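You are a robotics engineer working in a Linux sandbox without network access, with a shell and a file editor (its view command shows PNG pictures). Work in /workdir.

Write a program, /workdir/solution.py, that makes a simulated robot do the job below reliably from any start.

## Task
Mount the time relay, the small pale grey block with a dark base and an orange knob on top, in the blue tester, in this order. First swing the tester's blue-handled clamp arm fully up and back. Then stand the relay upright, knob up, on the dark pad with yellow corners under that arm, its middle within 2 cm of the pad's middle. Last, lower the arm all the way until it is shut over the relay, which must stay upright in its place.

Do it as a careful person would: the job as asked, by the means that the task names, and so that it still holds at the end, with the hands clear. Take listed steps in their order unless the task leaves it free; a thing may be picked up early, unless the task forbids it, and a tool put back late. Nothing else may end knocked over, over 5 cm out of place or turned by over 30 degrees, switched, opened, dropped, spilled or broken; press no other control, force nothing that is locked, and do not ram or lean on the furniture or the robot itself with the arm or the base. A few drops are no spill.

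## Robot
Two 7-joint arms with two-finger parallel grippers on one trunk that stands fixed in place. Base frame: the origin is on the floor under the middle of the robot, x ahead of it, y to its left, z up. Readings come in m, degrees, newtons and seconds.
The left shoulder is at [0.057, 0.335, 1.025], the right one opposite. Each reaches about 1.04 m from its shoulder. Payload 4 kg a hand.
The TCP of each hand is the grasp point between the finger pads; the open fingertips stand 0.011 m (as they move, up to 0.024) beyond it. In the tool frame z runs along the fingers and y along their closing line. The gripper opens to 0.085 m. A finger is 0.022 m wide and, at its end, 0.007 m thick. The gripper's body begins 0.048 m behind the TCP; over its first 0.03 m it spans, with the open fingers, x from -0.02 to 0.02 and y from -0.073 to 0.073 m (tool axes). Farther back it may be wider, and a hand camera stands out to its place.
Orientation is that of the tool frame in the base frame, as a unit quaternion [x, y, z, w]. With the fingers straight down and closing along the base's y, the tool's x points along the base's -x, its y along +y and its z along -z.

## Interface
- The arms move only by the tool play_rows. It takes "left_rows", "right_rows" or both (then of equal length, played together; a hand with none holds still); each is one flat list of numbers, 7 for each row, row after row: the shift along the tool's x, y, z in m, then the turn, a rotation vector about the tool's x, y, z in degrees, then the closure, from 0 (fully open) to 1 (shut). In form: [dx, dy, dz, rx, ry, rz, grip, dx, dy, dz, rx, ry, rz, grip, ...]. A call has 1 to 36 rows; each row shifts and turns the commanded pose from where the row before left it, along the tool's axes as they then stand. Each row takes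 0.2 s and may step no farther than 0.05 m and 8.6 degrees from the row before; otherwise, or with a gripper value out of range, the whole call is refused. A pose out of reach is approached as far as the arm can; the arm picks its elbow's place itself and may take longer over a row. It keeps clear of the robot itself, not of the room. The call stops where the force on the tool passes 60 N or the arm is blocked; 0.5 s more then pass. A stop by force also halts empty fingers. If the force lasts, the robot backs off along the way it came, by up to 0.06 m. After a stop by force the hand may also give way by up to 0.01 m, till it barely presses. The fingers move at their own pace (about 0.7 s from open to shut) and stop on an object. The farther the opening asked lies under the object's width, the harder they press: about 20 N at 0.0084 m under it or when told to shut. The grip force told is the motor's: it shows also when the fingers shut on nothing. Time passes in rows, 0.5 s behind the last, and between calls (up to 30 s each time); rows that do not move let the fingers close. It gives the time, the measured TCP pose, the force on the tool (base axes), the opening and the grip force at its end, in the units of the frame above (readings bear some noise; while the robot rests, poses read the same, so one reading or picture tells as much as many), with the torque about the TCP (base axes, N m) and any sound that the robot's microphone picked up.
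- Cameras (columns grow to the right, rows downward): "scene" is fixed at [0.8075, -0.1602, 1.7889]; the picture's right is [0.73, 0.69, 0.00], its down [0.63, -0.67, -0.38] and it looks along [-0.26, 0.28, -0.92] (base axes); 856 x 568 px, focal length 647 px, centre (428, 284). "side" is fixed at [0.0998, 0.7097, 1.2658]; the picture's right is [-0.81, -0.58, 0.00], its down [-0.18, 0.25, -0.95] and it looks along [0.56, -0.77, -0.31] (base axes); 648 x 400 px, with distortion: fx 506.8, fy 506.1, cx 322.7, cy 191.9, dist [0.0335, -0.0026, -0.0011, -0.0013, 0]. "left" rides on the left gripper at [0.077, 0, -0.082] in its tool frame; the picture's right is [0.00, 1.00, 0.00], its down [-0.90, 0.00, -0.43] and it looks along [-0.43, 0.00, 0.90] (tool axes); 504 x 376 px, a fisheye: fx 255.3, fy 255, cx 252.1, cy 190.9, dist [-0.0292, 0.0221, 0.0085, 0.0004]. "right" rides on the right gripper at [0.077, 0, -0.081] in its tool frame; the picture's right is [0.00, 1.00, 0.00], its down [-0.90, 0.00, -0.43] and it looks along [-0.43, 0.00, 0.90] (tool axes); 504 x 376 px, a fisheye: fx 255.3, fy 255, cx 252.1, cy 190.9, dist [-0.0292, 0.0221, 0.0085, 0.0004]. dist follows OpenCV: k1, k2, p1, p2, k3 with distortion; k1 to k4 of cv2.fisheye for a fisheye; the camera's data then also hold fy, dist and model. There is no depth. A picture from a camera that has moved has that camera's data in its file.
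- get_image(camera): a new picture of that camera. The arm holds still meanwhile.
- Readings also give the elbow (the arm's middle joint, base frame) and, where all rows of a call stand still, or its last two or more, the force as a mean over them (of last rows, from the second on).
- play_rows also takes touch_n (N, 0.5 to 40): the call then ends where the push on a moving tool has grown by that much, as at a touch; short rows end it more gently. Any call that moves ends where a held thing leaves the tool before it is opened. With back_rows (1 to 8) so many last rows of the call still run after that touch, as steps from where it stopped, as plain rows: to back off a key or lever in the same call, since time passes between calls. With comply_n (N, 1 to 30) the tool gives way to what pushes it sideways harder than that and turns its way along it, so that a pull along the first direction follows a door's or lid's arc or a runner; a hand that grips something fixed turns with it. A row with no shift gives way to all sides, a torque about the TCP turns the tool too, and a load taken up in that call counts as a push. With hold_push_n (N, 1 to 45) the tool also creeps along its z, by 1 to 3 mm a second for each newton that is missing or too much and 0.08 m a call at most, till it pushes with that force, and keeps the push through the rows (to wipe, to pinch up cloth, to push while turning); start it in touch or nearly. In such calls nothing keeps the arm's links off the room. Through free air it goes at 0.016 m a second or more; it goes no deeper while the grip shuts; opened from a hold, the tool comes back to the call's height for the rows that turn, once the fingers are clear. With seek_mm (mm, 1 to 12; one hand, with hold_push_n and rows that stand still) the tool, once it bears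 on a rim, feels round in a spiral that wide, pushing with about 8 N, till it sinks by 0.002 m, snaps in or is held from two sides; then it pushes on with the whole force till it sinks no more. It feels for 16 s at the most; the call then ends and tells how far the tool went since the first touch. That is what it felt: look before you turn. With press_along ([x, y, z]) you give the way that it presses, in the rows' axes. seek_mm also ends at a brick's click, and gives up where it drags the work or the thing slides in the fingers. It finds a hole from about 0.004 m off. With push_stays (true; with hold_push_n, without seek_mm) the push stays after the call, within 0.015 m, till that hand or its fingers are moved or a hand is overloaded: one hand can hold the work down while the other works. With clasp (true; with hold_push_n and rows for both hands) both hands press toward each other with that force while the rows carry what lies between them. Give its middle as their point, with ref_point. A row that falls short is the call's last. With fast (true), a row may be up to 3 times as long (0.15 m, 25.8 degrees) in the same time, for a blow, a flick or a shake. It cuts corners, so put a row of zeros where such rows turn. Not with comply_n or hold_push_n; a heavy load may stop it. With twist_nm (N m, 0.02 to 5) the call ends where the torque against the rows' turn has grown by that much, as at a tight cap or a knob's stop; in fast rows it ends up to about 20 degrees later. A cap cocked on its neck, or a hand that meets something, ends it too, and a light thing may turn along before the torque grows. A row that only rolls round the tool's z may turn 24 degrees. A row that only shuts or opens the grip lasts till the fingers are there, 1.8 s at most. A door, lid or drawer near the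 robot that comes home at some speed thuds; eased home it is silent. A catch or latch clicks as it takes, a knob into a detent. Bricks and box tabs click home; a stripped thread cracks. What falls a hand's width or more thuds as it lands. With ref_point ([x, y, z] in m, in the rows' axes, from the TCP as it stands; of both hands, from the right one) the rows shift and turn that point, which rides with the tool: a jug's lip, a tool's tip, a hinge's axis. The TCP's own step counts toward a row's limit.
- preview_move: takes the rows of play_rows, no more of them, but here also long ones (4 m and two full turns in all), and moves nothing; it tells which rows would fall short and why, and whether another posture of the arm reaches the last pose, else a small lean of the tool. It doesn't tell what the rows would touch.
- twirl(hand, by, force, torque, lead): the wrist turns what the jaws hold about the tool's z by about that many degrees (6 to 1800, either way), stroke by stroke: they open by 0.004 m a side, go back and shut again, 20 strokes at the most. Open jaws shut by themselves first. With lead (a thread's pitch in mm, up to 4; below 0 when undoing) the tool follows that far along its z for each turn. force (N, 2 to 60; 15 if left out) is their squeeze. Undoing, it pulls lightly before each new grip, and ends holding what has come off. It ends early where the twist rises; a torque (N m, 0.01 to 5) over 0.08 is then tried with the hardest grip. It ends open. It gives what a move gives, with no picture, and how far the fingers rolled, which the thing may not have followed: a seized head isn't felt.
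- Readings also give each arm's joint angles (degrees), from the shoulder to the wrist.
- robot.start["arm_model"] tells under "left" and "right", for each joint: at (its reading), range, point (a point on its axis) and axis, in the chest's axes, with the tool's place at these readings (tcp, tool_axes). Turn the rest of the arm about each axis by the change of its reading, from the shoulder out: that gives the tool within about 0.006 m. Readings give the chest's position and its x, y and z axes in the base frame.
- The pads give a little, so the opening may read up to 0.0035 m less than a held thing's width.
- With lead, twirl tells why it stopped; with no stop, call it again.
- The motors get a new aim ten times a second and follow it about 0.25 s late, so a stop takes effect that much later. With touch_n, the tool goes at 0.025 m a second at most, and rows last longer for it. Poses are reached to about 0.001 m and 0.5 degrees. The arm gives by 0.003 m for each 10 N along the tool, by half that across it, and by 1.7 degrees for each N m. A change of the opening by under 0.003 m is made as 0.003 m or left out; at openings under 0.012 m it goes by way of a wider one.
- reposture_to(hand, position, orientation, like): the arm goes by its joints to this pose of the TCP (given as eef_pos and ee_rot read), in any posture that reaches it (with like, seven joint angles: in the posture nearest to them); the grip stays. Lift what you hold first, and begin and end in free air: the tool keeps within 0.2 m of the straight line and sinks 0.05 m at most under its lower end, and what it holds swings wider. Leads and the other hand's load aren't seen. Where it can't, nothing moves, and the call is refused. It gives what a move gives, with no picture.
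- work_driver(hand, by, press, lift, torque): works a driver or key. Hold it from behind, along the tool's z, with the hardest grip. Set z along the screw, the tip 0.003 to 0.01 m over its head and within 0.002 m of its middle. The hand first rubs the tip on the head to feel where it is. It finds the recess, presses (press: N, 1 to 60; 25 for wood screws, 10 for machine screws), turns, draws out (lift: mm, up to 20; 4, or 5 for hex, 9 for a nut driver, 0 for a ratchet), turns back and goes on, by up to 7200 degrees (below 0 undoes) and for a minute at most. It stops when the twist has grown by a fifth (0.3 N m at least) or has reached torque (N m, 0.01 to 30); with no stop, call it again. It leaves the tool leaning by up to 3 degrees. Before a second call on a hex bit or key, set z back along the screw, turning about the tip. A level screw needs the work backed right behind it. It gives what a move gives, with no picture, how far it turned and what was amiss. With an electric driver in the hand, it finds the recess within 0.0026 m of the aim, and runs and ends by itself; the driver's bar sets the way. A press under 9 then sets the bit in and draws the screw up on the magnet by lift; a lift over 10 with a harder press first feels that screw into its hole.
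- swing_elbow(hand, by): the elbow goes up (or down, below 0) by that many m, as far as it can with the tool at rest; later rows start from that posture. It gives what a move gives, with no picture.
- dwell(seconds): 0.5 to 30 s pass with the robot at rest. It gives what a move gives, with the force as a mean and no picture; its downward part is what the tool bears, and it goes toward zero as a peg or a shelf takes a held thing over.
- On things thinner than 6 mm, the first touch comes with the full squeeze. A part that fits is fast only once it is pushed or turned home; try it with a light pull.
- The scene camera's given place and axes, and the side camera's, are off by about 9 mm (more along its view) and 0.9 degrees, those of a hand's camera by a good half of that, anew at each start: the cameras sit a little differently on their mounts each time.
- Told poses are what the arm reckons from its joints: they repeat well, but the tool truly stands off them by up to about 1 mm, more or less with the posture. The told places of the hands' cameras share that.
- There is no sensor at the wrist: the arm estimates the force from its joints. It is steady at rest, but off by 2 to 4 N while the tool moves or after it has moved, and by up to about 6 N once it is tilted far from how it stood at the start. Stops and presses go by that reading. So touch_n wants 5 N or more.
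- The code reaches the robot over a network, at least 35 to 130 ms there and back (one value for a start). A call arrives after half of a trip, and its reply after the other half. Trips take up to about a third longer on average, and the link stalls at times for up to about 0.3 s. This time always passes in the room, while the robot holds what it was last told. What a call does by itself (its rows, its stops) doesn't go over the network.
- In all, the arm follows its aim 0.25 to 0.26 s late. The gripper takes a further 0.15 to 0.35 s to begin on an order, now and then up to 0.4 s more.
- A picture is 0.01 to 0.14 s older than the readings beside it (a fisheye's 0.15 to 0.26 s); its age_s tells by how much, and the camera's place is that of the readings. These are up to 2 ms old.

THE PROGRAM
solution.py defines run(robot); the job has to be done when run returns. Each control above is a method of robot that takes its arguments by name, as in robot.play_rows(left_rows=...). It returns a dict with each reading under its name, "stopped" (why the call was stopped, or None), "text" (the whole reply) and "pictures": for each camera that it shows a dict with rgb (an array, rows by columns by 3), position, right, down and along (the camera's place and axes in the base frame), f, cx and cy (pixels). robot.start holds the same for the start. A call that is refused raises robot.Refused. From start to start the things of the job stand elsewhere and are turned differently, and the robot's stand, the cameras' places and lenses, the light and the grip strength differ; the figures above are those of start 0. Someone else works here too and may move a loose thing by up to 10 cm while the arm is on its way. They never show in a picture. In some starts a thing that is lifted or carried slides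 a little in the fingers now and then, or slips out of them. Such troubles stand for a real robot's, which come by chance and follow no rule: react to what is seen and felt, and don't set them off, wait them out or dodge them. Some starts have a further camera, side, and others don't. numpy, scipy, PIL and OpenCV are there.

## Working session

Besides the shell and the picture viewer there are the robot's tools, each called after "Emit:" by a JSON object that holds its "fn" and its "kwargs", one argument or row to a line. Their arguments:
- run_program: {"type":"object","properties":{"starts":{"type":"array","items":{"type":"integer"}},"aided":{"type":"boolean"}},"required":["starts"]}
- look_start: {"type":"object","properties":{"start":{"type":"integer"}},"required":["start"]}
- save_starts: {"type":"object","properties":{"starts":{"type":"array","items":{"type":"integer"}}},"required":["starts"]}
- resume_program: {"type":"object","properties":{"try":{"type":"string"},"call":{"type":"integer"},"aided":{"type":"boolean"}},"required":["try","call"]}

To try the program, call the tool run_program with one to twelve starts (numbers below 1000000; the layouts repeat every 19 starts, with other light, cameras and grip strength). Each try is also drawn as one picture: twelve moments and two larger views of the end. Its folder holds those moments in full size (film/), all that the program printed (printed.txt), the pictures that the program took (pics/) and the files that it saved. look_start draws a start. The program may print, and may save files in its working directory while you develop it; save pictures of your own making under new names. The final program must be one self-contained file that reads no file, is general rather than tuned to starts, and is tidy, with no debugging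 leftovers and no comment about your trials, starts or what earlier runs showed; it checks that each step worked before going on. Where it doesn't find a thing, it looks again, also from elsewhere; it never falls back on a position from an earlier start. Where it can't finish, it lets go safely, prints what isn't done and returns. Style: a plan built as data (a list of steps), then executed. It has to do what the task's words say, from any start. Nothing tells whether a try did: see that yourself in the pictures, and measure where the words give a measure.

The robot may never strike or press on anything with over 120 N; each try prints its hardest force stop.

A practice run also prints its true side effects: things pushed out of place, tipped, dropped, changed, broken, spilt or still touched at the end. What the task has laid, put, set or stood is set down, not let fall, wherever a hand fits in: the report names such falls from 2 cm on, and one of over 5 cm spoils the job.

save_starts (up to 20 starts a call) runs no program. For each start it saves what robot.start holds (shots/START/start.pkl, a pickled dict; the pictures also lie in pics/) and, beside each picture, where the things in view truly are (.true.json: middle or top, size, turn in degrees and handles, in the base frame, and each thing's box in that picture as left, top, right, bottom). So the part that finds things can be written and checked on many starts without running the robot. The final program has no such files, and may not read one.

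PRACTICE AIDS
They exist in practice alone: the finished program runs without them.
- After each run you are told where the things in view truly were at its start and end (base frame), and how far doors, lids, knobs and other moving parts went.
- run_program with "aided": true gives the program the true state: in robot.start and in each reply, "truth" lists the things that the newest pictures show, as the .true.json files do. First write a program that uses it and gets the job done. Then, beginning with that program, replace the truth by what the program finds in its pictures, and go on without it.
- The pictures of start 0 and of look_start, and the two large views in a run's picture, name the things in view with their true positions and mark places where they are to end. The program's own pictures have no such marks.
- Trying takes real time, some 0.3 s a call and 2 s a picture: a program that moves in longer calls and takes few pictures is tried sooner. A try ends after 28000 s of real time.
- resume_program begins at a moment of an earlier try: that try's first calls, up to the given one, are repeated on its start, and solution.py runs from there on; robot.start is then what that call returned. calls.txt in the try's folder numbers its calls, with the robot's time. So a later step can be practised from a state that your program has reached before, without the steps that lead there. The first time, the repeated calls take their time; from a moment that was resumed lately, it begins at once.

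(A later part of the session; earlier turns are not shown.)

```bash
cd /workdir && sed -n 520,780p solution.py
```

```text
def confirm_tester(job):
    read_clamp(job)
    job.certain = True


def free_catch(job):
    """Ease the clamp out of its catch by rolling the wrist, one finger under the handle and one on the bar.

    The outstretched arm can lift only a few newtons; the wrist has the torque to spare.
    """
    def lever(angle, slack):
        return job.tester * Pose(HINGE, about(X, angle)) * Pose([0.003, 0.104, 0.017], about(X, -slack) * pointing(-10, 20))

    if read_clamp(job) > CATCH_REACH:
        return
    arm = job.arm
    arm.closure = 0.0
    arm.go(lever(0, 17).backed(0.07))
    job.clamp = None
    arm.go(lever(0, 17), step=0.015)
    stopped = arm.move(lever(0, 5), *(lever(angle, 0) for angle in range(2, 14, 2)), lever(18, 4), lever(25, 6))
    if stopped:
        arm.move(lever(0, 17))
        raise Trouble(stopped)
    arm.go(lever(25, 17), lever(25, 17).backed(0.07), step=0.02)
    if read_clamp(job) <= CATCH_REACH:
        raise Trouble("the clamp stays in its catch")


def swing_clamp(job, end):
    """Take the handle loosely between the fingers and lead it round the hinge, up against its stop."""
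    arm = job.arm
    fingers = pointing(-20 * arm.outward, 14).apply(Z)

    def fork(angle):
        swung = Pose(HINGE, about(X, angle))
        closing = unit(np.cross(fingers, swung.turn.apply(HANDLE_AXIS)))
        turn = Rotation.from_matrix(np.column_stack([np.cross(closing, fingers), closing, fingers]))
        return job.tester * Pose(swung(HANDLE), turn).backed(0.004)

    start = np.clip(read_clamp(job), 0, CLAMP_OPEN)
    onward = 1 if end > 0 else -1
    arm.closure = 0.4
    arm.go(fork(start).backed(0.07))
    job.clamp = None
    arm.go(fork(start), step=0.02)
    arm.jaws(HANDLE_WIDTH - 0.005)
    if not arm.holds(HANDLE_WIDTH):
        raise Trouble("the fingers missed the handle")
    arm.jaws(HANDLE_WIDTH + 0.004)
    slow_from = end - onward * min(12, abs(end - start))
    angles = [*np.arange(start, slow_from, 5 * onward), *np.linspace(slow_from, end + 3.5 * onward, 9)]
    stopped = arm.move(*map(fork, angles), fork(angles[-1]), fork(end))
    if stopped:
        raise Trouble(stopped)
    arm.jaws(0.05)
    arm.go(fork(end).backed(0.07), step=0.02)
    if abs(read_clamp(job) - end) > 2.5:
        raise Trouble(f"the clamp stands at {job.clamp:.0f} degrees, not at {end:.0f}")


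def open_clamp(job):
    if read_clamp(job) < CLAMP_OPEN - 1:
        swing_clamp(job, CLAMP_OPEN)


def shut_clamp(job):
    swing_clamp(job, 0.0)


# ---------------------------------------------------------------- the relay

GRIP_POINT = np.array([-0.021, 0.0, 0.051])  # shallow, so that the pads bear on the block and the knuckles do not
RELAY_GAP = 0.072  # narrow, to fit between the relay and its neighbours
RELAY_SQUEEZE = 0.044  # the full grip force, yet too wide to pinch the knob
CARRY_HEIGHT = 0.024  # over the pad
GATE = np.array([-0.075, 0.0])  # in front of the pad, clear of the raised clamp


def over(job, point, height):
    """The pose that has the hand camera straight over a point."""
    for heading, pitch in product((job.tester.yaw, bearing(point - job.arm.shoulder)), (45, 40, 35, 30)):
        turn = pointing(heading, pitch)
        pose = Pose(point + height * Z - turn.apply(job.arm.lens), turn)
        if job.arm.reaches(pose):
            return pose
    raise OutOfReach(f"the {job.arm.side} hand cannot get over the place")


def find_relay(job):
    """Find the relay from afar, then measure it from straight above."""
    arm = job.arm

    def views():
        yield arm.look()
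        yield from job.room_views()
        for aside in (0.05, 0.25, -0.1):
            arm.go(over(job, job.tester([-0.22, aside * arm.outward, 0]), 0.38))
            yield arm.look()
            yield from job.room_views()

    arm.closure = 0.0
    for view in views():
        relay = spot_relay(view, job.bench + 0.005)
        for _ in range(4):
            if relay is None or np.linalg.norm(relay.place - job.tester.place) > 0.55:
                break
            arm.go(over(job, view.at_height(view.project(relay(KNOB)), job.bench + KNOB[2]), 0.21))
            view = arm.look()
            relay = spot_relay(view, job.bench + 0.005)
            if relay and np.linalg.norm((relay(KNOB) - view.origin)[:2]) < 0.025:
                job.relay = relay
                return
    raise Trouble("the relay is not to be seen")


def confirm_relay(job):
    """Make sure that the relay has not been moved, and refine its pose."""
    seen = spot_relay(job.arm.look(), job.relay.place[2], job.relay.turn, Z, 40)
    if seen is None or np.linalg.norm((seen(GRIP_POINT) - job.relay(GRIP_POINT))[:2]) > 0.005:
        raise Trouble("the relay is no longer where it was")
    job.relay = seen


def grip_relay(job):
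    arm = job.arm
    grips = (Pose(GRIP_POINT, pointing(0, pitch)) for pitch in (45, 42, 39, 36, 33, 52))
    grip = next((grip for grip in grips if arm.reaches(job.relay * grip) and arm.reaches(job.tester * grip)), None)
    if grip is None:
        raise OutOfReach(f"the {arm.side} hand cannot get round it")
    ready = grip.shifted([-0.015, 0, 0.06])
    arm.closure = 1 - RELAY_GAP / FULL_GAP
    arm.go(job.relay * ready, step=0.025)
    confirm_relay(job)
    arm.go(job.relay * ready, job.relay * grip, step=0.005, touch_n=10)
    confirm_relay(job)
    arm.jaws(RELAY_SQUEEZE)
    if not arm.holds(RELAY_WIDTH):
        raise Trouble("the fingers did not close on the relay")
    job.hold = grip.inverse()


def check_hold(job):
    """See where the held relay is now, and so how it sits in the fingers."""
    view = job.arm.look()
    if not job.arm.holds(RELAY_WIDTH):
        raise Trouble("the relay slipped out of the fingers")
    expected = job.arm.pose * job.hold
    seen = spot_relay(view, expected.place[2] - 0.008, expected.turn, Y, 20)
    if seen is None or seen.tilt > 20:
        raise Trouble("the relay sits badly in the fingers")
    job.relay, job.hold = seen, job.arm.pose.inverse() * seen


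def carry_relay(job):
    """Carry it low and slowly, and bring it in from the front."""
    arm = job.arm
    place = job.tester.inverse()(job.relay.place)
    arm.go(arm.aim.shifted((CARRY_HEIGHT - place[2]) * Z), step=0.008)
    past_gate = np.linalg.norm(place[:2]) < np.linalg.norm(GATE)
    for stop in [(0, 0)] if past_gate else [GATE, (0, 0)]:
        check_hold(job)
        arm.go(job.tester * Pose([*stop, CARRY_HEIGHT]) * job.hold.inverse(), step=0.008)


def set_relay_down(job):
    arm = job.arm
    check_hold(job)
    seated = job.tester * job.hold.inverse()
    arm.go(Pose([*seated.place[:2], max(arm.aim.place[2], seated.place[2] + 0.006)], seated.turn), step=0.005)
    arm.move(seated.shifted(-0.003 * Z), step=0.002, touch_n=8)
    check_hold(job)
    if job.relay.place[2] > job.tester.place[2] + 0.006:
        raise Trouble("the relay came to rest too high")
    arm.jaws(RELAY_GAP)
    job.hold = None
    arm.go(arm.aim.backed(0.06), step=0.015)


def check_relay(job):
    job.arm.go(over(job, job.tester(KNOB - 0.04 * X), 0.19))
    relay = spot_relay(job.arm.look(), job.tester.place[2], job.tester.turn, Z, 40)
    if relay is None:
        raise Trouble("the relay is not seen upright on the pad")
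    off = job.tester.inverse()(relay.place)
    if np.linalg.norm(off[:2]) > 0.011 or abs(off[2]) > 0.015:
        raise Trouble("the relay does not stand in the middle of the pad")


def withdraw(job):
    job.arm.go(job.arm.aim.backed(0.1).shifted(0.05 * Z))


def let_go(job):
    """Set down what is held, open the fingers and draw the hand back."""
    arm, hold, job.hold = job.arm, job.hold, None
    arm.aim = arm.pose
    if hold and arm.holds(RELAY_WIDTH):
        arm.move(arm.aim.shifted((job.bench - 0.003 - arm.aim(hold.place)[2]) * Z), step=0.002, touch_n=8)
    if arm.squeezing:
        arm.jaws(min(arm.read("finger_gap") + 0.016, FULL_GAP))
    if hold:
        arm.move(arm.aim.shifted(0.03 * Z), step=0.008)
    if job.tester and arm.aim.place[2] < job.bench + 0.26:
        arm.move(arm.aim.backed(0.07), step=0.015)


# ---------------------------------------------------------------- the plan

Step = namedtuple("Step", "name action back_to")
TRIES = 6

PLAN = [
    Step("find the tester", find_tester, find_tester),
    Step("move the idle arm aside", park_idle_arm, park_idle_arm),
    Step("measure the tester", measure_tester, find_tester),
    Step("see the blue handle over the pad", confirm_tester, find_tester),
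    Step("free the clamp from its catch", free_catch, free_catch),
    Step("swing the clamp fully open", open_clamp, free_catch),
    Step("find the relay", find_relay, find_relay),
    Step("grip the relay", grip_relay, find_relay),
    Step("carry the relay to the pad", carry_relay, find_relay),
    Step("stand the relay on the pad", set_relay_down, find_relay),
    Step("check the relay's place", check_relay, find_relay),
    Step("shut the clamp", shut_clamp, shut_clamp),
    Step("check the clamped relay", check_relay, free_catch),
    Step("take the hand away", withdraw, withdraw),
]


def run(robot):
    job = Job(robot)
    failures = [0] * len(PLAN)
    at = 0
    while at < len(PLAN):
        step = PLAN[at]
        try:
            step.action(job)
            at += 1
        except (Trouble, robot.Refused) as trouble:
            print(f"Could not {step.name}: {trouble}")
            let_go(job)
            failures[at] += 1
            if failures[at] == TRIES:
                print("Not done: " + "; ".join(left.name for left in PLAN[at:]))
                return
            back_to = step.back_to
            if isinstance(trouble, OutOfReach):
                job.arm, job.idle, back_to = job.idle, job.arm, park_idle_arm
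            at = [earlier.action for earlier in PLAN].index(back_to)
    print("The relay stands on the pad and the clamp is shut.")
```

```bash
cd /workdir && cat dev/extra.py; cat dev/build.sh; cat dev/p3_log.py; for r in 014_start9 014_start13 014_start10; do echo == $r; cat runs/$r/printed.txt | head -20; done
```

```text
# ======== test harness: exercises the fallbacks
_st, _gr, _sr = spot_tester, grip_relay, spot_relay
_state = {'n': 0}
def spot_tester(view):
    return _st(view) if view.picture.get('model') == 'fisheye' else None
def spot_relay(view, *a):
    return _sr(view, *a) if view.picture.get('model') == 'fisheye' else None
def _grip(job):
    _state['n'] += 1
    if _state['n'] == 1: raise OutOfReach('forced')
    _gr(job)
    if _state['n'] == 2:
        arm = job.arm
        arm.go(arm.aim.shifted(0.01 * Z), step=0.008)
        arm.go((job.relay * Pose([0, 0, 0.01], about(Z, 35 * arm.outward))) * job.hold.inverse(), step=0.008)
        raise Trouble('forced turn')
PLAN = [s._replace(action=_grip) if s.action is grip_relay else s for s in PLAN]
cd /workdir
if [ "$1" = final ]; then cat dev/p1_vision.py dev/p2_motion.py | grep -v '#DEV' > solution.py; else cat dev/p1_vision.py dev/p2_motion.py $2 dev/p3_log.py > solution.py; fi
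python3 -B -c "import solution"


# ======== development logging
_log = None
def _w(*a):
    global _log
    if _log is None: _log = open('log.txt', 'w')
    print(*a, file=_log, flush=True)
def _fmt(v):
    if isinstance(v, Pose): return f"P{np.round(v.place, 4).tolist()} yaw {v.yaw:.1f} tilt {v.tilt:.1f} {getattr(v, 'score', '')}"
    if isinstance(v, tuple): return ' '.join(map(_fmt, v))
    if isinstance(v, dict): return str(list(v))
    return str(None if v is None else np.round(v, 4).tolist())
def _wrap(name):
    f = globals()[name]
    def g(*a, **k):
        r = f(*a, **k); _w('    >', name, _fmt(r)); return r
    globals()[name] = g
for _n in ('spot_tester', 'pad_marks', 'adjust', 'clamp_angle', 'spot_relay'): _wrap(_n)
class _Spy:
    def __init__(s, r): s._r = r; s.start = r.start; s.Refused = r.Refused; s.n = 0; s.shots = []
    def __getattr__(s, name):
        import inspect, pickle
        def call(**k):
            names = [f.function for f in inspect.stack(0)]
            tag = names[names.index('run') - 1]
            r = getattr(s._r, name)(**k); s.n += 1
            tr = {t['name']: t for t in r.get('truth', [])}
            t = ' '.join([str(tr[n].get('now', '')) + (f"{tr[n]['centre']} {tr[n]['yaw']} {tr[n]['tilt']}" if 'yaw' in tr[n] else '') for n in ('timer tester clamp', 'grey time relay', 'grey time relay delay dial') if n in tr])
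            if name == 'get_image':
                _w(s.n, tag, 'IMG', len(s.shots), k['camera'], t); s.shots.append({'pictures': r['pictures'], 'tag': tag, 'truth': tr})
            elif name != 'dwell' and 'time_s' in r:
                h = k.get('hand') or ('left' if 'left_rows' in k else 'right')
                _w(s.n, tag, name[:4], r['time_s'], h[0], r[h + '_eef_pos'], 'F', r[h + '_ft_force'], 'g', r[h + '_finger_gap'], r[h + '_finger_force'], 'J', [round(j) for j in r[h + '_joint angles']], 'ez', round(r[h + '_elbow'][2], 2), r.get('heard', ''), r['stopped'] or '', t)
            return r
        return call
_run = run
def run(robot):
    import pickle
    spy = _Spy(robot)
    try: _run(spy)
    finally: pickle.dump(spy.shots, open('shots.pkl', 'wb'))
== 014_start9
Could not grip the relay: forced
Could not grip the relay: the hand did not get where it was sent
Could not grip the relay: the right hand cannot get round it
The relay stands on the pad and the clamp is shut.
== 014_start13
Could not grip the relay: forced
Could not grip the relay: the relay is no longer where it was
The relay stands on the pad and the clamp is shut.
== 014_start10
Could not grip the relay: forced
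Could not grip the relay: forced turn
The relay stands on the pad and the clamp is shut.
```

Emit:
{"fn": "run_program", "kwargs": {
  "starts": [100,101,102,103,104,105,106,107,108,109,110,111]
}}

```text
start 100: the program ran to its end; ended at 129 s after 96 calls; force stops 0; side effects: none; picture: runs/015_start100/film.png
truly, at the start (base frame, m): timer tester clamp middle [0.838, -0.047, 0.876], turned to -0.0 degrees (shut 0.0, open 80.0); grey time relay middle [0.566, 0.008, 0.82], turned -95.0 degrees; timer tester pad top [0.8, -0.06, 0.802], turned -90.0 degrees; red voltage regulator knob middle [0.58, 0.32, 0.889], turned to 0.0 degrees (shut 0.0, open 270.0); grey time relay delay dial middle [0.551, 0.01, 0.861], turned to 0.0 degrees (shut 0.0, open 150.0); red voltage regulator middle [0.592, 0.321, 0.834], turned -86.0 degrees; yellow cam switch knob middle [0.578, -0.243, 0.856], turned to 0.0 degrees (shut 0.0, open 150.0)
truly, at the end (base frame, m): timer tester clamp middle [0.838, -0.047, 0.877], turned to 0.1 degrees (shut 0.0, open 80.0); grey time relay middle [0.801, -0.061, 0.832], turned -89.0 degrees; timer tester pad top [0.8, -0.06, 0.802], turned -90.0 degrees; grey time relay delay dial middle [0.786, -0.061, 0.873], turned to 0.0 degrees (shut 0.0, open 150.0); yellow cam switch knob middle [0.578, -0.243, 0.856], turned to 0.0 degrees (shut 0.0, open 150.0); yellow cam switch middle [0.596, -0.242, 0.817], turned -86.0 degrees; red voltage regulator knob middle [0.58, 0.32, 0.889], turned to 0.0 degrees (shut 0.0, open 270.0); regulator tester clamp middle [0.869, 0.265, 0.995], turned to 80.0 degrees (shut 0.0, open 80.0); grey resistance box ones dial middle [0.576, 0.52, 0.856], turned to 0.0 degrees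 (shut 0.0, open 270.0); grey resistance box tens dial middle [0.579, 0.573, 0.856], turned to 210.0 degrees (shut 0.0, open 270.0); black cam switch knob middle [0.578, -0.381, 0.856], turned to 0.0 degrees (shut 0.0, open 150.0); grey resistance box hundreds dial middle [0.582, 0.627, 0.856], turned to 120.0 degrees (shut 0.0, open 270.0); black cam switch middle [0.596, -0.382, 0.817], turned -93.0 degrees; red voltage regulator middle [0.592, 0.321, 0.834], turned -86.0 degrees; grey resistance box thousands dial middle [0.584, 0.681, 0.856], turned to 0.0 degrees (shut 0.0, open 270.0); grey resistance box middle [0.59, 0.6, 0.822], turned -93.0 degrees
truly, parts that move: timer tester clamp turns from 0 (shut) to 80 (open) degrees: -0 at the start, -0 to 80 on the way, 0.1 at the end; red voltage regulator knob turns from 0 (shut) to 270 (open) degrees: 0 at the start, 0 to 0 on the way, 0 at the end; grey time relay delay dial turns from 0 (shut) to 150 (open) degrees: 0 at the start, 0 to 0 on the way, 0 at the end; yellow cam switch knob turns from 0 (shut) to 150 (open) degrees: 0 at the start, 0 to 0 on the way, 0 at the end; grey resistance box ones dial turns from 0 (shut) to 270 (open) degrees: 0 at the start, 0 to 0 on the way, 0 at the end; grey resistance box tens dial turns from 0 (shut) to 270 (open) degrees: 210 at the start, 210 to 210 on the way, 210 at the end; grey resistance box hundreds dial turns from 0 (shut) to 270 (open) degrees: 120 at the start, 120 to 120 on the way, 120 at the end; grey resistance box thousands dial turns from 0 (shut) to 270 (open) degrees: 0 at the start, 0 to 0 on the way, 0 at the end
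Could not carry the relay to the pad: stopped in row 17 (right hand): the held thing left the tool; the commanded pose is now the measured one
The relay stands on the pad and the clamp is shut.

start 101: the program ran to its end; ended at 135 s after 93 calls; force stops 0; side effects: none; picture: runs/015_start101/film.png
truly, at the start (base frame, m): timer tester clamp middle [0.888, 0.003, 0.876], turned to -0.0 degrees (shut 0.0, open 80.0); grey time relay middle [0.745, 0.171, 0.82], turned -95.0 degrees; timer tester pad top [0.85, -0.01, 0.802], turned -90.0 degrees; yellow cam switch knob middle [0.628, -0.171, 0.856], turned to 0.0 degrees (shut 0.0, open 150.0); black cam switch knob middle [0.628, -0.309, 0.856], turned to 0.0 degrees (shut 0.0, open 150.0)
truly, at the end (base frame, m): timer tester clamp middle [0.888, 0.003, 0.877], turned to 0.0 degrees (shut 0.0, open 80.0); grey time relay middle [0.851, -0.01, 0.832], turned -90.0 degrees; timer tester pad top [0.85, -0.01, 0.802], turned -90.0 degrees; grey time relay delay dial middle [0.836, -0.01, 0.873], turned to 0.0 degrees (shut 0.0, open 150.0); yellow cam switch knob middle [0.628, -0.171, 0.856], turned to 0.0 degrees (shut 0.0, open 150.0); yellow cam switch middle [0.646, -0.17, 0.817], turned -86.0 degrees; black cam switch knob middle [0.628, -0.309, 0.856], turned to 0.0 degrees (shut 0.0, open 150.0); regulator tester clamp middle [0.919, 0.315, 0.995], turned to 80.0 degrees (shut 0.0, open 80.0); black cam switch middle [0.646, -0.31, 0.817], turned -93.0 degrees; red voltage regulator knob middle [0.63, 0.37, 0.889], turned to 0.0 degrees (shut 0.0, open 270.0)
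truly, parts that move: timer tester clamp turns from 0 (shut) to 80 (open) degrees: -0 at the start, -0 to 80 on the way, 0 at the end; yellow cam switch knob turns from 0 (shut) to 150 (open) degrees: 0 at the start, 0 to 0 on the way, 0 at the end; black cam switch knob turns from 0 (shut) to 150 (open) degrees: 0 at the start, 0 to 0 on the way, 0 at the end; grey time relay delay dial turns from 0 (shut) to 150 (open) degrees: 0 at the start, 0 to 0 on the way, 0 at the end; regulator tester clamp turns from 0 (shut) to 80 (open) degrees: 80 at the start, 80 to 80 on the way, 80 at the end; red voltage regulator knob turns from 0 (shut) to 270 (open) degrees: 0 at the start, 0 to 0 on the way, 0 at the end; timer tester start button slides from 0 (shut) to 3 (open) mm: -0 at the start, -0 to -0 on the way, -0 at the end; timer tester power switch turns from 0 (shut) to 50 (open) degrees: -0 at the start, -0 to -0 on the way, -0 at the end
Could not carry the relay to the pad: stopped in row 5 (left hand): the held thing left the tool; the commanded pose is now the measured one
The relay stands on the pad and the clamp is shut.

start 102: the program ran to its end; ended at 199 s after 153 calls; force stops 0; side effects: none; picture: runs/015_start102/film.png
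truly, at the start (base frame, m): timer tester clamp middle [0.838, 0.003, 0.876], turned to -0.0 degrees (shut 0.0, open 80.0); grey time relay middle [0.619, 0.098, 0.82], turned -95.0 degrees; timer tester pad top [0.8, -0.01, 0.802], turned -90.0 degrees; yellow cam switch knob middle [0.578, -0.2, 0.856], turned to 0.0 degrees (shut 0.0, open 150.0); black cam switch knob middle [0.578, -0.338, 0.856], turned to 0.0 degrees (shut 0.0, open 150.0); yellow cam switch middle [0.596, -0.199, 0.817], turned -86.0 degrees; black cam switch middle [0.596, -0.339, 0.817], turned -93.0 degrees; grey time relay delay dial middle [0.604, 0.1, 0.861], turned to 0.0 degrees (shut 0.0, open 150.0); red voltage regulator knob middle [0.58, 0.37, 0.889], turned to 0.0 degrees (shut 0.0, open 270.0)
truly, at the end (base frame, m): timer tester clamp middle [0.838, 0.003, 0.877], turned to 0.0 degrees (shut 0.0, open 80.0); grey time relay middle [0.801, -0.009, 0.832], turned -90.0 degrees; timer tester pad top [0.8, -0.01, 0.802], turned -90.0 degrees; grey time relay delay dial middle [0.786, -0.009, 0.873], turned to 0.0 degrees (shut 0.0, open 150.0); yellow cam switch knob middle [0.578, -0.2, 0.856], turned to 0.0 degrees (shut 0.0, open 150.0); yellow cam switch middle [0.596, -0.199, 0.817], turned -86.0 degrees; regulator tester clamp middle [0.869, 0.315, 0.995], turned to 80.0 degrees (shut 0.0, open 80.0); black cam switch knob middle [0.578, -0.338, 0.856], turned to 0.0 degrees (shut 0.0, open 150.0); black cam switch middle [0.596, -0.339, 0.817], turned -93.0 degrees; red voltage regulator knob middle [0.58, 0.37, 0.889], turned to 0.0 degrees (shut 0.0, open 270.0)
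truly, parts that move: timer tester clamp turns from 0 (shut) to 80 (open) degrees: -0 at the start, -0 to 80 on the way, 0 at the end; yellow cam switch knob turns from 0 (shut) to 150 (open) degrees: 0 at the start, 0 to 0 on the way, 0 at the end; black cam switch knob turns from 0 (shut) to 150 (open) degrees: 0 at the start, 0 to 0 on the way, 0 at the end; grey time relay delay dial turns from 0 (shut) to 150 (open) degrees: 0 at the start, 0 to 0 on the way, 0 at the end; red voltage regulator knob turns from 0 (shut) to 270 (open) degrees: 0 at the start, 0 to 0 on the way, 0 at the end; regulator tester clamp turns from 0 (shut) to 80 (open) degrees: 80 at the start, 80 to 80 on the way, 80 at the end; timer tester start button slides from 0 (shut) to 3 (open) mm: -0 at the start, -0 to -0 on the way, -0 at the end; timer tester power switch turns from 0 (shut) to 50 (open) degrees: -0 at the start, -0 to -0 on the way, -0 at the end
Could not carry the relay to the pad: stopped in row 16 (left hand): the held thing left the tool; the commanded pose is now the measured one
Could not carry the relay to the pad: stopped in row 6 (left hand): the held thing left the tool; the commanded pose is now the measured one
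Could not carry the relay to the pad: the relay slipped out of the fingers
Could not carry the relay to the pad: stopped in row 8 (left hand): the held thing left the tool; the commanded pose is now the measured one
The relay stands on the pad and the clamp is shut.

start 103: the program ran to its end; ended at 138 s after 93 calls; force stops 0; side effects: none; picture: runs/015_start103/film.png
truly, at the start (base frame, m): timer tester clamp middle [0.888, -0.047, 0.876], turned to -0.0 degrees (shut 0.0, open 80.0); grey time relay middle [0.619, 0.084, 0.82], turned -95.0 degrees; timer tester pad top [0.85, -0.06, 0.802], turned -90.0 degrees; grey time relay delay dial middle [0.604, 0.086, 0.861], turned to 0.0 degrees (shut 0.0, open 150.0); yellow cam switch knob middle [0.628, -0.29, 0.856], turned to 0.0 degrees (shut 0.0, open 150.0)
truly, at the end (base frame, m): timer tester clamp middle [0.888, -0.047, 0.877], turned to 0.0 degrees (shut 0.0, open 80.0); grey time relay middle [0.852, -0.062, 0.832], turned -89.0 degrees; timer tester pad top [0.85, -0.06, 0.802], turned -90.0 degrees; grey time relay delay dial middle [0.837, -0.062, 0.873], turned to 0.0 degrees (shut 0.0, open 150.0); yellow cam switch knob middle [0.628, -0.29, 0.856], turned to 0.0 degrees (shut 0.0, open 150.0); yellow cam switch middle [0.646, -0.289, 0.817], turned -86.0 degrees; regulator tester clamp middle [0.919, 0.265, 0.995], turned to 80.0 degrees (shut 0.0, open 80.0); red voltage regulator knob middle [0.63, 0.32, 0.889], turned to 0.0 degrees (shut 0.0, open 270.0); grey resistance box ones dial middle [0.626, 0.52, 0.856], turned to 0.0 degrees (shut 0.0, open 270.0); grey resistance box tens dial middle [0.629, 0.573, 0.856], turned to 210.0 degrees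 (shut 0.0, open 270.0); black cam switch knob middle [0.628, -0.428, 0.856], turned to 0.0 degrees (shut 0.0, open 150.0); grey resistance box hundreds dial middle [0.632, 0.627, 0.856], turned to 120.0 degrees (shut 0.0, open 270.0)
truly, parts that move: timer tester clamp turns from 0 (shut) to 80 (open) degrees: -0 at the start, -0 to 80 on the way, 0 at the end; grey time relay delay dial turns from 0 (shut) to 150 (open) degrees: 0 at the start, 0 to 0 on the way, 0 at the end; yellow cam switch knob turns from 0 (shut) to 150 (open) degrees: 0 at the start, 0 to 0 on the way, 0 at the end; red voltage regulator knob turns from 0 (shut) to 270 (open) degrees: 0 at the start, 0 to 0 on the way, 0 at the end; grey resistance box ones dial turns from 0 (shut) to 270 (open) degrees: 0 at the start, 0 to 0 on the way, 0 at the end; grey resistance box tens dial turns from 0 (shut) to 270 (open) degrees: 210 at the start, 210 to 210 on the way, 210 at the end; grey resistance box hundreds dial turns from 0 (shut) to 270 (open) degrees: 120 at the start, 120 to 120 on the way, 120 at the end; black cam switch knob turns from 0 (shut) to 150 (open) degrees: 0 at the start, 0 to 0 on the way, 0 at the end
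Could not carry the relay to the pad: stopped in row 5 (right hand): the held thing left the tool; the commanded pose is now the measured one
The relay stands on the pad and the clamp is shut.

start 104: the program ran to its end; ended at 118 s after 78 calls; force stops 0; side effects: none; picture: runs/015_start104/film.png
truly, at the start (base frame, m): timer tester clamp middle [0.938, 0.004, 0.876], turned to -0.0 degrees (shut 0.0, open 80.0); grey time relay middle [0.784, 0.184, 0.82], turned -95.0 degrees; timer tester pad top [0.9, -0.01, 0.802], turned -90.0 degrees; red voltage regulator knob middle [0.68, 0.37, 0.889], turned to 0.0 degrees (shut 0.0, open 270.0); grey time relay delay dial middle [0.769, 0.186, 0.861], turned to 0.0 degrees (shut 0.0, open 150.0); red voltage regulator middle [0.692, 0.371, 0.834], turned -86.0 degrees
truly, at the end (base frame, m): timer tester clamp middle [0.938, 0.004, 0.877], turned to 0.0 degrees (shut 0.0, open 80.0); grey time relay middle [0.901, -0.008, 0.832], turned -90.0 degrees; timer tester pad top [0.9, -0.01, 0.802], turned -90.0 degrees; grey time relay delay dial middle [0.886, -0.008, 0.873], turned to 0.0 degrees (shut 0.0, open 150.0); regulator tester clamp middle [0.969, 0.316, 0.995], turned to 80.0 degrees (shut 0.0, open 80.0); yellow cam switch knob middle [0.721, -0.331, 0.856], turned to 0.0 degrees (shut 0.0, open 150.0); yellow cam switch middle [0.739, -0.33, 0.817], turned -86.0 degrees; red voltage regulator knob middle [0.68, 0.37, 0.889], turned to 0.0 degrees (shut 0.0, open 270.0)
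truly, parts that move: timer tester clamp turns from 0 (shut) to 80 (open) degrees: -0 at the start, -0 to 80 on the way, 0 at the end; red voltage regulator knob turns from 0 (shut) to 270 (open) degrees: 0 at the start, 0 to 0 on the way, 0 at the end; grey time relay delay dial turns from 0 (shut) to 150 (open) degrees: 0 at the start, 0 to 0 on the way, 0 at the end; yellow cam switch knob turns from 0 (shut) to 150 (open) degrees: 0 at the start, 0 to 0 on the way, 0 at the end; regulator tester clamp turns from 0 (shut) to 80 (open) degrees: 80 at the start, 80 to 80 on the way, 80 at the end; timer tester start button slides from 0 (shut) to 3 (open) mm: -0 at the start, -0 to -0 on the way, -0 at the end; timer tester power switch turns from 0 (shut) to 50 (open) degrees: -0 at the start, -0 to -0 on the way, -0 at the end; regulator tester power switch turns from 0 (shut) to 50 (open) degrees: -0 at the start, -0 to -0 on the way, -0 at the end
The relay stands on the pad and the clamp is shut.

start 105: the program ran to its end; ended at 130 s after 91 calls; force stops 0; side effects: none; picture: runs/015_start105/film.png
truly, at the start (base frame, m): timer tester clamp middle [0.838, 0.003, 0.876], turned to -0.0 degrees (shut 0.0, open 80.0); grey time relay middle [0.585, 0.049, 0.82], turned -95.0 degrees; timer tester pad top [0.8, -0.01, 0.802], turned -90.0 degrees; yellow cam switch knob middle [0.578, -0.23, 0.856], turned to 0.0 degrees (shut 0.0, open 150.0); yellow cam switch middle [0.596, -0.229, 0.817], turned -86.0 degrees; black cam switch knob middle [0.578, -0.368, 0.856], turned to 0.0 degrees (shut 0.0, open 150.0); grey time relay delay dial middle [0.57, 0.051, 0.861], turned to 0.0 degrees (shut 0.0, open 150.0); black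 cam switch middle [0.596, -0.369, 0.817], turned -93.0 degrees
truly, at the end (base frame, m): timer tester clamp middle [0.838, 0.003, 0.877], turned to 0.0 degrees (shut 0.0, open 80.0); grey time relay middle [0.803, -0.01, 0.832], turned -90.0 degrees; timer tester pad top [0.8, -0.01, 0.802], turned -90.0 degrees; grey time relay delay dial middle [0.788, -0.01, 0.873], turned to 0.0 degrees (shut 0.0, open 150.0); yellow cam switch knob middle [0.578, -0.23, 0.856], turned to 0.0 degrees (shut 0.0, open 150.0); yellow cam switch middle [0.596, -0.229, 0.817], turned -86.0 degrees; regulator tester clamp middle [0.869, 0.315, 0.995], turned to 80.0 degrees (shut 0.0, open 80.0); black cam switch knob middle [0.578, -0.368, 0.856], turned to 0.0 degrees (shut 0.0, open 150.0); red voltage regulator knob middle [0.58, 0.37, 0.889], turned to 0.0 degrees (shut 0.0, open 270.0); black cam switch middle [0.596, -0.369, 0.817], turned -93.0 degrees
truly, parts that move: timer tester clamp turns from 0 (shut) to 80 (open) degrees: -0 at the start, -0 to 80 on the way, 0 at the end; yellow cam switch knob turns from 0 (shut) to 150 (open) degrees: 0 at the start, 0 to 0 on the way, 0 at the end; black cam switch knob turns from 0 (shut) to 150 (open) degrees: 0 at the start, 0 to 0 on the way, 0 at the end; grey time relay delay dial turns from 0 (shut) to 150 (open) degrees: 0 at the start, 0 to 0 on the way, 0 at the end; regulator tester clamp turns from 0 (shut) to 80 (open) degrees: 80 at the start, 80 to 80 on the way, 80 at the end; red voltage regulator knob turns from 0 (shut) to 270 (open) degrees: 0 at the start, 0 to 0 on the way, 0 at the end; timer tester start button slides from 0 (shut) to 3 (open) mm: -0 at the start, -0 to -0 on the way, -0 at the end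; timer tester power switch turns from 0 (shut) to 50 (open) degrees: -0 at the start, -0 to -0 on the way, -0 at the end
Could not grip the relay: the relay is no longer where it was
The relay stands on the pad and the clamp is shut.

start 106: the program ran to its end; ended at 119 s after 78 calls; force stops 0; side effects: none; picture: runs/015_start106/film.png
truly, at the start (base frame, m): timer tester clamp middle [0.838, 0.003, 0.876], turned to -0.0 degrees (shut 0.0, open 80.0); grey time relay middle [0.605, -0.067, 0.82], turned -95.0 degrees; timer tester pad top [0.8, -0.01, 0.802], turned -90.0 degrees; red voltage regulator knob middle [0.58, 0.37, 0.889], turned to 0.0 degrees (shut 0.0, open 270.0); red voltage regulator middle [0.592, 0.371, 0.834], turned -86.0 degrees; grey time relay delay dial middle [0.59, -0.065, 0.861], turned to 0.0 degrees (shut 0.0, open 150.0)
truly, at the end (base frame, m): timer tester clamp middle [0.838, 0.003, 0.877], turned to 0.0 degrees (shut 0.0, open 80.0); grey time relay middle [0.802, -0.01, 0.832], turned -90.0 degrees; timer tester pad top [0.8, -0.01, 0.802], turned -90.0 degrees; grey time relay delay dial middle [0.787, -0.01, 0.873], turned to 0.0 degrees (shut 0.0, open 150.0); regulator tester clamp middle [0.869, 0.315, 0.995], turned to 80.0 degrees (shut 0.0, open 80.0); yellow cam switch knob middle [0.609, -0.331, 0.856], turned to 0.0 degrees (shut 0.0, open 150.0); black cam switch knob middle [0.609, -0.469, 0.856], turned to 0.0 degrees (shut 0.0, open 150.0); yellow cam switch middle [0.627, -0.33, 0.817], turned -86.0 degrees; red voltage regulator knob middle [0.58, 0.37, 0.889], turned to 0.0 degrees (shut 0.0, open 270.0); black cam switch middle [0.627, -0.47, 0.817], turned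 -93.0 degrees
truly, parts that move: timer tester clamp turns from 0 (shut) to 80 (open) degrees: -0 at the start, -0 to 80 on the way, 0 at the end; red voltage regulator knob turns from 0 (shut) to 270 (open) degrees: 0 at the start, 0 to 0 on the way, 0 at the end; grey time relay delay dial turns from 0 (shut) to 150 (open) degrees: 0 at the start, 0 to 0 on the way, 0 at the end; black cam switch knob turns from 0 (shut) to 150 (open) degrees: 0 at the start, 0 to 0 on the way, 0 at the end; yellow cam switch knob turns from 0 (shut) to 150 (open) degrees: 0 at the start, 0 to 0 on the way, 0 at the end; regulator tester clamp turns from 0 (shut) to 80 (open) degrees: 80 at the start, 80 to 80 on the way, 80 at the end; timer tester start button slides from 0 (shut) to 3 (open) mm: -0 at the start, -0 to -0 on the way, -0 at the end; timer tester power switch turns from 0 (shut) to 50 (open) degrees: -0 at the start, -0 to -0 on the way, -0 at the end
The relay stands on the pad and the clamp is shut.

start 107: the program ran to its end; ended at 140 s after 99 calls; force stops 0; side effects: none; picture: runs/015_start107/film.png
truly, at the start (base frame, m): timer tester clamp middle [0.888, 0.003, 0.876], turned to -0.0 degrees (shut 0.0, open 80.0); grey time relay middle [0.717, 0.126, 0.82], turned -95.0 degrees; timer tester pad top [0.85, -0.01, 0.802], turned -90.0 degrees; yellow cam switch knob middle [0.628, -0.267, 0.856], turned to 0.0 degrees (shut 0.0, open 150.0); red voltage regulator knob middle [0.63, 0.37, 0.889], turned to 0.0 degrees (shut 0.0, open 270.0); yellow cam switch middle [0.646, -0.266, 0.817], turned -86.0 degrees; black cam switch knob middle [0.628, -0.405, 0.856], turned to 0.0 degrees (shut 0.0, open 150.0);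 grey time relay delay dial middle [0.702, 0.128, 0.861], turned to 0.0 degrees (shut 0.0, open 150.0); red voltage regulator middle [0.642, 0.371, 0.834], turned -86.0 degrees; black cam switch middle [0.646, -0.406, 0.817], turned -93.0 degrees
truly, at the end (base frame, m): timer tester clamp middle [0.888, 0.003, 0.877], turned to 0.0 degrees (shut 0.0, open 80.0); grey time relay middle [0.85, -0.011, 0.832], turned -91.0 degrees; timer tester pad top [0.85, -0.01, 0.802], turned -90.0 degrees; grey time relay delay dial middle [0.835, -0.011, 0.873], turned to 0.0 degrees (shut 0.0, open 150.0); yellow cam switch knob middle [0.628, -0.267, 0.856], turned to 0.0 degrees (shut 0.0, open 150.0); yellow cam switch middle [0.646, -0.266, 0.817], turned -86.0 degrees; regulator tester clamp middle [0.919, 0.315, 0.995], turned to 80.0 degrees (shut 0.0, open 80.0); red voltage regulator knob middle [0.63, 0.37, 0.889], turned to 0.0 degrees (shut 0.0, open 270.0); grey resistance box ones dial middle [0.626, 0.57, 0.856], turned to 0.0 degrees (shut 0.0, open 270.0); grey resistance box tens dial middle [0.629, 0.623, 0.856], turned to 210.0 degrees (shut 0.0, open 270.0); red voltage regulator middle [0.642, 0.371, 0.834], turned -86.0 degrees
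truly, parts that move: timer tester clamp turns from 0 (shut) to 80 (open) degrees: -0 at the start, -0 to 80 on the way, 0 at the end; yellow cam switch knob turns from 0 (shut) to 150 (open) degrees: 0 at the start, 0 to 0 on the way, 0 at the end; red voltage regulator knob turns from 0 (shut) to 270 (open) degrees: 0 at the start, 0 to 0 on the way, 0 at the end; black cam switch knob turns from 0 (shut) to 150 (open) degrees: 0 at the start, 0 to 0 on the way, 0 at the end; grey time relay delay dial turns from 0 (shut) to 150 (open) degrees: 0 at the start, 0 to 0 on the way, 0 at the end; grey resistance box ones dial turns from 0 (shut) to 270 (open) degrees: 0 at the start, 0 to 0 on the way, 0 at the end; grey resistance box tens dial turns from 0 (shut) to 270 (open) degrees: 210 at the start, 210 to 210 on the way, 210 at the end; regulator tester clamp turns from 0 (shut) to 80 (open) degrees: 80 at the start, 80 to 80 on the way, 80 at the end
Could not carry the relay to the pad: stopped in row 12 (right hand): the held thing left the tool; the commanded pose is now the measured one
The relay stands on the pad and the clamp is shut.

start 108: the program ran to its end; ended at 110 s after 79 calls; force stops 0; side effects: none; picture: runs/015_start108/film.png
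truly, at the start (base frame, m): timer tester clamp middle [0.888, -0.046, 0.876], turned to -0.0 degrees (shut 0.0, open 80.0); grey time relay middle [0.597, -0.103, 0.82], turned -95.0 degrees; timer tester pad top [0.85, -0.06, 0.802], turned -90.0 degrees; grey time relay delay dial middle [0.582, -0.101, 0.861], turned to 0.0 degrees (shut 0.0, open 150.0); yellow cam switch knob middle [0.628, -0.309, 0.856], turned to 0.0 degrees (shut 0.0, open 150.0); yellow cam switch middle [0.646, -0.308, 0.817], turned -86.0 degrees; black cam switch knob middle [0.628, -0.447, 0.856], turned to 0.0 degrees (shut 0.0, open 150.0)
truly, at the end (base frame, m): timer tester clamp middle [0.888, -0.046, 0.877], turned to 0.1 degrees (shut 0.0, open 80.0); grey time relay middle [0.853, -0.06, 0.832], turned -90.0 degrees; timer tester pad top [0.85, -0.06, 0.802], turned -90.0 degrees; grey time relay delay dial middle [0.838, -0.06, 0.873], turned to 0.0 degrees (shut 0.0, open 150.0); yellow cam switch knob middle [0.628, -0.309, 0.856], turned to 0.0 degrees (shut 0.0, open 150.0); yellow cam switch middle [0.646, -0.308, 0.817], turned -86.0 degrees; regulator tester clamp middle [0.919, 0.266, 0.995], turned to 80.0 degrees (shut 0.0, open 80.0); red voltage regulator knob middle [0.63, 0.32, 0.889], turned to 0.0 degrees (shut 0.0, open 270.0); grey resistance box ones dial middle [0.626, 0.52, 0.856], turned to 0.0 degrees (shut 0.0, open 270.0); grey resistance box tens dial middle [0.629, 0.574, 0.856], turned to 210.0 degrees (shut 0.0, open 270.0); grey resistance box hundreds dial middle [0.631, 0.627, 0.856], turned to 120.0 degrees (shut 0.0, open 270.0)
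truly, parts that move: timer tester clamp turns from 0 (shut) to 80 (open) degrees: -0 at the start, -0 to 80 on the way, 0.1 at the end; grey time relay delay dial turns from 0 (shut) to 150 (open) degrees: 0 at the start, 0 to 0 on the way, 0 at the end; yellow cam switch knob turns from 0 (shut) to 150 (open) degrees: 0 at the start, 0 to 0 on the way, 0 at the end; black cam switch knob turns from 0 (shut) to 150 (open) degrees: 0 at the start, 0 to 0 on the way, 0 at the end; red voltage regulator knob turns from 0 (shut) to 270 (open) degrees: 0 at the start, 0 to 0 on the way, 0 at the end; grey resistance box ones dial turns from 0 (shut) to 270 (open) degrees: 0 at the start, 0 to 0 on the way, 0 at the end; grey resistance box tens dial turns from 0 (shut) to 270 (open) degrees: 210 at the start, 210 to 210 on the way, 210 at the end; grey resistance box hundreds dial turns from 0 (shut) to 270 (open) degrees: 120 at the start, 120 to 120 on the way, 120 at the end
The relay stands on the pad and the clamp is shut.

start 109: the program ran to its end; ended at 129 s after 87 calls; force stops 0; side effects: none; picture: runs/015_start109/film.png
truly, at the start (base frame, m): timer tester clamp middle [0.888, 0.054, 0.876], turned to -0.0 degrees (shut 0.0, open 80.0); grey time relay middle [0.635, 0.28, 0.82], turned -95.0 degrees; timer tester pad top [0.85, 0.04, 0.802], turned -90.0 degrees; grey time relay delay dial middle [0.62, 0.282, 0.861], turned to 0.0 degrees (shut 0.0, open 150.0); red voltage regulator knob middle [0.63, 0.42, 0.889], turned to 0.0 degrees (shut 0.0, open 270.0); yellow cam switch knob middle [0.628, -0.25, 0.856], turned to 0.0 degrees (shut 0.0, open 150.0)
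truly, at the end (base frame, m): timer tester clamp middle [0.888, 0.054, 0.877], turned to 0.0 degrees (shut 0.0, open 80.0); grey time relay middle [0.852, 0.04, 0.832], turned -90.0 degrees; timer tester pad top [0.85, 0.04, 0.802], turned -90.0 degrees; grey time relay delay dial middle [0.837, 0.04, 0.873], turned to 0.0 degrees (shut 0.0, open 150.0); yellow cam switch knob middle [0.628, -0.25, 0.856], turned to 0.0 degrees (shut 0.0, open 150.0); regulator tester clamp middle [0.919, 0.366, 0.995], turned to 80.0 degrees (shut 0.0, open 80.0); yellow cam switch middle [0.646, -0.249, 0.817], turned -86.0 degrees; black cam switch knob middle [0.628, -0.388, 0.856], turned to 0.0 degrees (shut 0.0, open 150.0); red voltage regulator knob middle [0.63, 0.42, 0.889], turned to 0.0 degrees (shut 0.0, open 270.0)
truly, parts that move: timer tester clamp turns from 0 (shut) to 80 (open) degrees: -0 at the start, -0 to 80 on the way, 0 at the end; grey time relay delay dial turns from 0 (shut) to 150 (open) degrees: 0 at the start, 0 to 0 on the way, 0 at the end; red voltage regulator knob turns from 0 (shut) to 270 (open) degrees: 0 at the start, 0 to 0 on the way, 0 at the end; yellow cam switch knob turns from 0 (shut) to 150 (open) degrees: 0 at the start, 0 to 0 on the way, 0 at the end; black cam switch knob turns from 0 (shut) to 150 (open) degrees: 0 at the start, 0 to 0 on the way, 0 at the end; regulator tester clamp turns from 0 (shut) to 80 (open) degrees: 80 at the start, 80 to 80 on the way, 80 at the end; timer tester start button slides from 0 (shut) to 3 (open) mm: -0 at the start, -0 to -0 on the way, -0 at the end; timer tester power switch turns from 0 (shut) to 50 (open) degrees: -0 at the start, -0 to -0 on the way, -0 at the end
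Could not grip the relay: the relay is no longer where it was
The relay stands on the pad and the clamp is shut.

start 110: the program ran to its end; ended at 119 s after 78 calls; force stops 0; side effects: none; picture: runs/015_start110/film.png
truly, at the start (base frame, m): timer tester clamp middle [0.838, 0.004, 0.876], turned to -0.0 degrees (shut 0.0, open 80.0); grey time relay middle [0.595, -0.001, 0.82], turned -95.0 degrees; timer tester pad top [0.8, -0.01, 0.802], turned -90.0 degrees; red voltage regulator knob middle [0.58, 0.37, 0.889], turned to 0.0 degrees (shut 0.0, open 270.0); grey time relay delay dial middle [0.58, 0.001, 0.861], turned to 0.0 degrees (shut 0.0, open 150.0); red voltage regulator middle [0.592, 0.371, 0.834], turned -86.0 degrees; yellow cam switch knob middle [0.578, -0.302, 0.856], turned to 0.0 degrees (shut 0.0, open 150.0)
truly, at the end (base frame, m): timer tester clamp middle [0.838, 0.004, 0.877], turned to 0.0 degrees (shut 0.0, open 80.0); grey time relay middle [0.801, -0.011, 0.832], turned -90.0 degrees; timer tester pad top [0.8, -0.01, 0.802], turned -90.0 degrees; grey time relay delay dial middle [0.786, -0.011, 0.873], turned to 0.0 degrees (shut 0.0, open 150.0); yellow cam switch knob middle [0.578, -0.302, 0.856], turned to 0.0 degrees (shut 0.0, open 150.0); black cam switch knob middle [0.578, -0.44, 0.856], turned to 0.0 degrees (shut 0.0, open 150.0); regulator tester clamp middle [0.869, 0.316, 0.995], turned to 80.0 degrees (shut 0.0, open 80.0); yellow cam switch middle [0.596, -0.301, 0.817], turned -86.0 degrees; black cam switch middle [0.596, -0.441, 0.817], turned -93.0 degrees; red voltage regulator knob middle [0.58, 0.37, 0.889], turned to 0.0 degrees (shut 0.0, open 270.0)
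truly, parts that move: timer tester clamp turns from 0 (shut) to 80 (open) degrees: -0 at the start, -0 to 80 on the way, 0 at the end; red voltage regulator knob turns from 0 (shut) to 270 (open) degrees: 0 at the start, 0 to 0 on the way, 0 at the end; grey time relay delay dial turns from 0 (shut) to 150 (open) degrees: 0 at the start, 0 to 0 on the way, 0 at the end; yellow cam switch knob turns from 0 (shut) to 150 (open) degrees: 0 at the start, 0 to 0 on the way, 0 at the end; black cam switch knob turns from 0 (shut) to 150 (open) degrees: 0 at the start, 0 to 0 on the way, 0 at the end; regulator tester clamp turns from 0 (shut) to 80 (open) degrees: 80 at the start, 80 to 80 on the way, 80 at the end; timer tester start button slides from 0 (shut) to 3 (open) mm: -0 at the start, -0 to -0 on the way, -0 at the end; timer tester power switch turns from 0 (shut) to 50 (open) degrees: -0 at the start, -0 to -0 on the way, -0 at the end
The relay stands on the pad and the clamp is shut.

start 111: the program ran to its end; ended at 116 s after 78 calls; force stops 0; side effects: none; picture: runs/015_start111/film.png
truly, at the start (base frame, m): timer tester clamp middle [0.838, -0.047, 0.876], turned to -0.0 degrees (shut 0.0, open 80.0); grey time relay middle [0.529, 0.062, 0.82], turned -95.0 degrees; timer tester pad top [0.8, -0.06, 0.802], turned -90.0 degrees; yellow cam switch knob middle [0.548, -0.381, 0.856], turned to 0.0 degrees (shut 0.0, open 150.0); grey time relay delay dial middle [0.514, 0.064, 0.861], turned to 0.0 degrees (shut 0.0, open 150.0); yellow cam switch middle [0.566, -0.38, 0.817], turned -86.0 degrees; red voltage regulator knob middle [0.58, 0.32, 0.889], turned to 0.0 degrees (shut 0.0, open 270.0); black cam switch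 knob middle [0.548, -0.519, 0.856], turned to 0.0 degrees (shut 0.0, open 150.0)
truly, at the end (base frame, m): timer tester clamp middle [0.838, -0.047, 0.877], turned to 0.0 degrees (shut 0.0, open 80.0); grey time relay middle [0.801, -0.059, 0.832], turned -89.0 degrees; timer tester pad top [0.8, -0.06, 0.802], turned -90.0 degrees; grey time relay delay dial middle [0.786, -0.059, 0.873], turned to 0.0 degrees (shut 0.0, open 150.0); red voltage regulator knob middle [0.58, 0.32, 0.889], turned to 0.0 degrees (shut 0.0, open 270.0); regulator tester clamp middle [0.869, 0.265, 0.995], turned to 80.0 degrees (shut 0.0, open 80.0); grey resistance box ones dial middle [0.576, 0.52, 0.856], turned to 0.0 degrees (shut 0.0, open 270.0); grey resistance box tens dial middle [0.579, 0.573, 0.856], turned to 210.0 degrees (shut 0.0, open 270.0); yellow cam switch knob middle [0.548, -0.381, 0.856], turned to 0.0 degrees (shut 0.0, open 150.0); grey resistance box hundreds dial middle [0.582, 0.627, 0.856], turned to 120.0 degrees (shut 0.0, open 270.0); yellow cam switch middle [0.566, -0.38, 0.817], turned -86.0 degrees; red voltage regulator middle [0.592, 0.321, 0.834], turned -86.0 degrees; grey resistance box thousands dial middle [0.584, 0.681, 0.856], turned to 0.0 degrees (shut 0.0, open 270.0); grey resistance box middle [0.59, 0.6, 0.822], turned -93.0 degrees
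truly, parts that move: timer tester clamp turns from 0 (shut) to 80 (open) degrees: -0 at the start, -0 to 80 on the way, 0 at the end; yellow cam switch knob turns from 0 (shut) to 150 (open) degrees: 0 at the start, 0 to 0 on the way, 0 at the end; grey time relay delay dial turns from 0 (shut) to 150 (open) degrees: 0 at the start, 0 to 0 on the way, 0 at the end; red voltage regulator knob turns from 0 (shut) to 270 (open) degrees: 0 at the start, 0 to 0 on the way, 0 at the end; black cam switch knob turns from 0 (shut) to 150 (open) degrees: 0 at the start, 0 to 0 on the way, 0 at the end; grey resistance box ones dial turns from 0 (shut) to 270 (open) degrees: 0 at the start, 0 to 0 on the way, 0 at the end; grey resistance box tens dial turns from 0 (shut) to 270 (open) degrees: 210 at the start, 210 to 210 on the way, 210 at the end; grey resistance box hundreds dial turns from 0 (shut) to 270 (open) degrees: 120 at the start, 120 to 120 on the way, 120 at the end
The relay stands on the pad and the clamp is shut.
```

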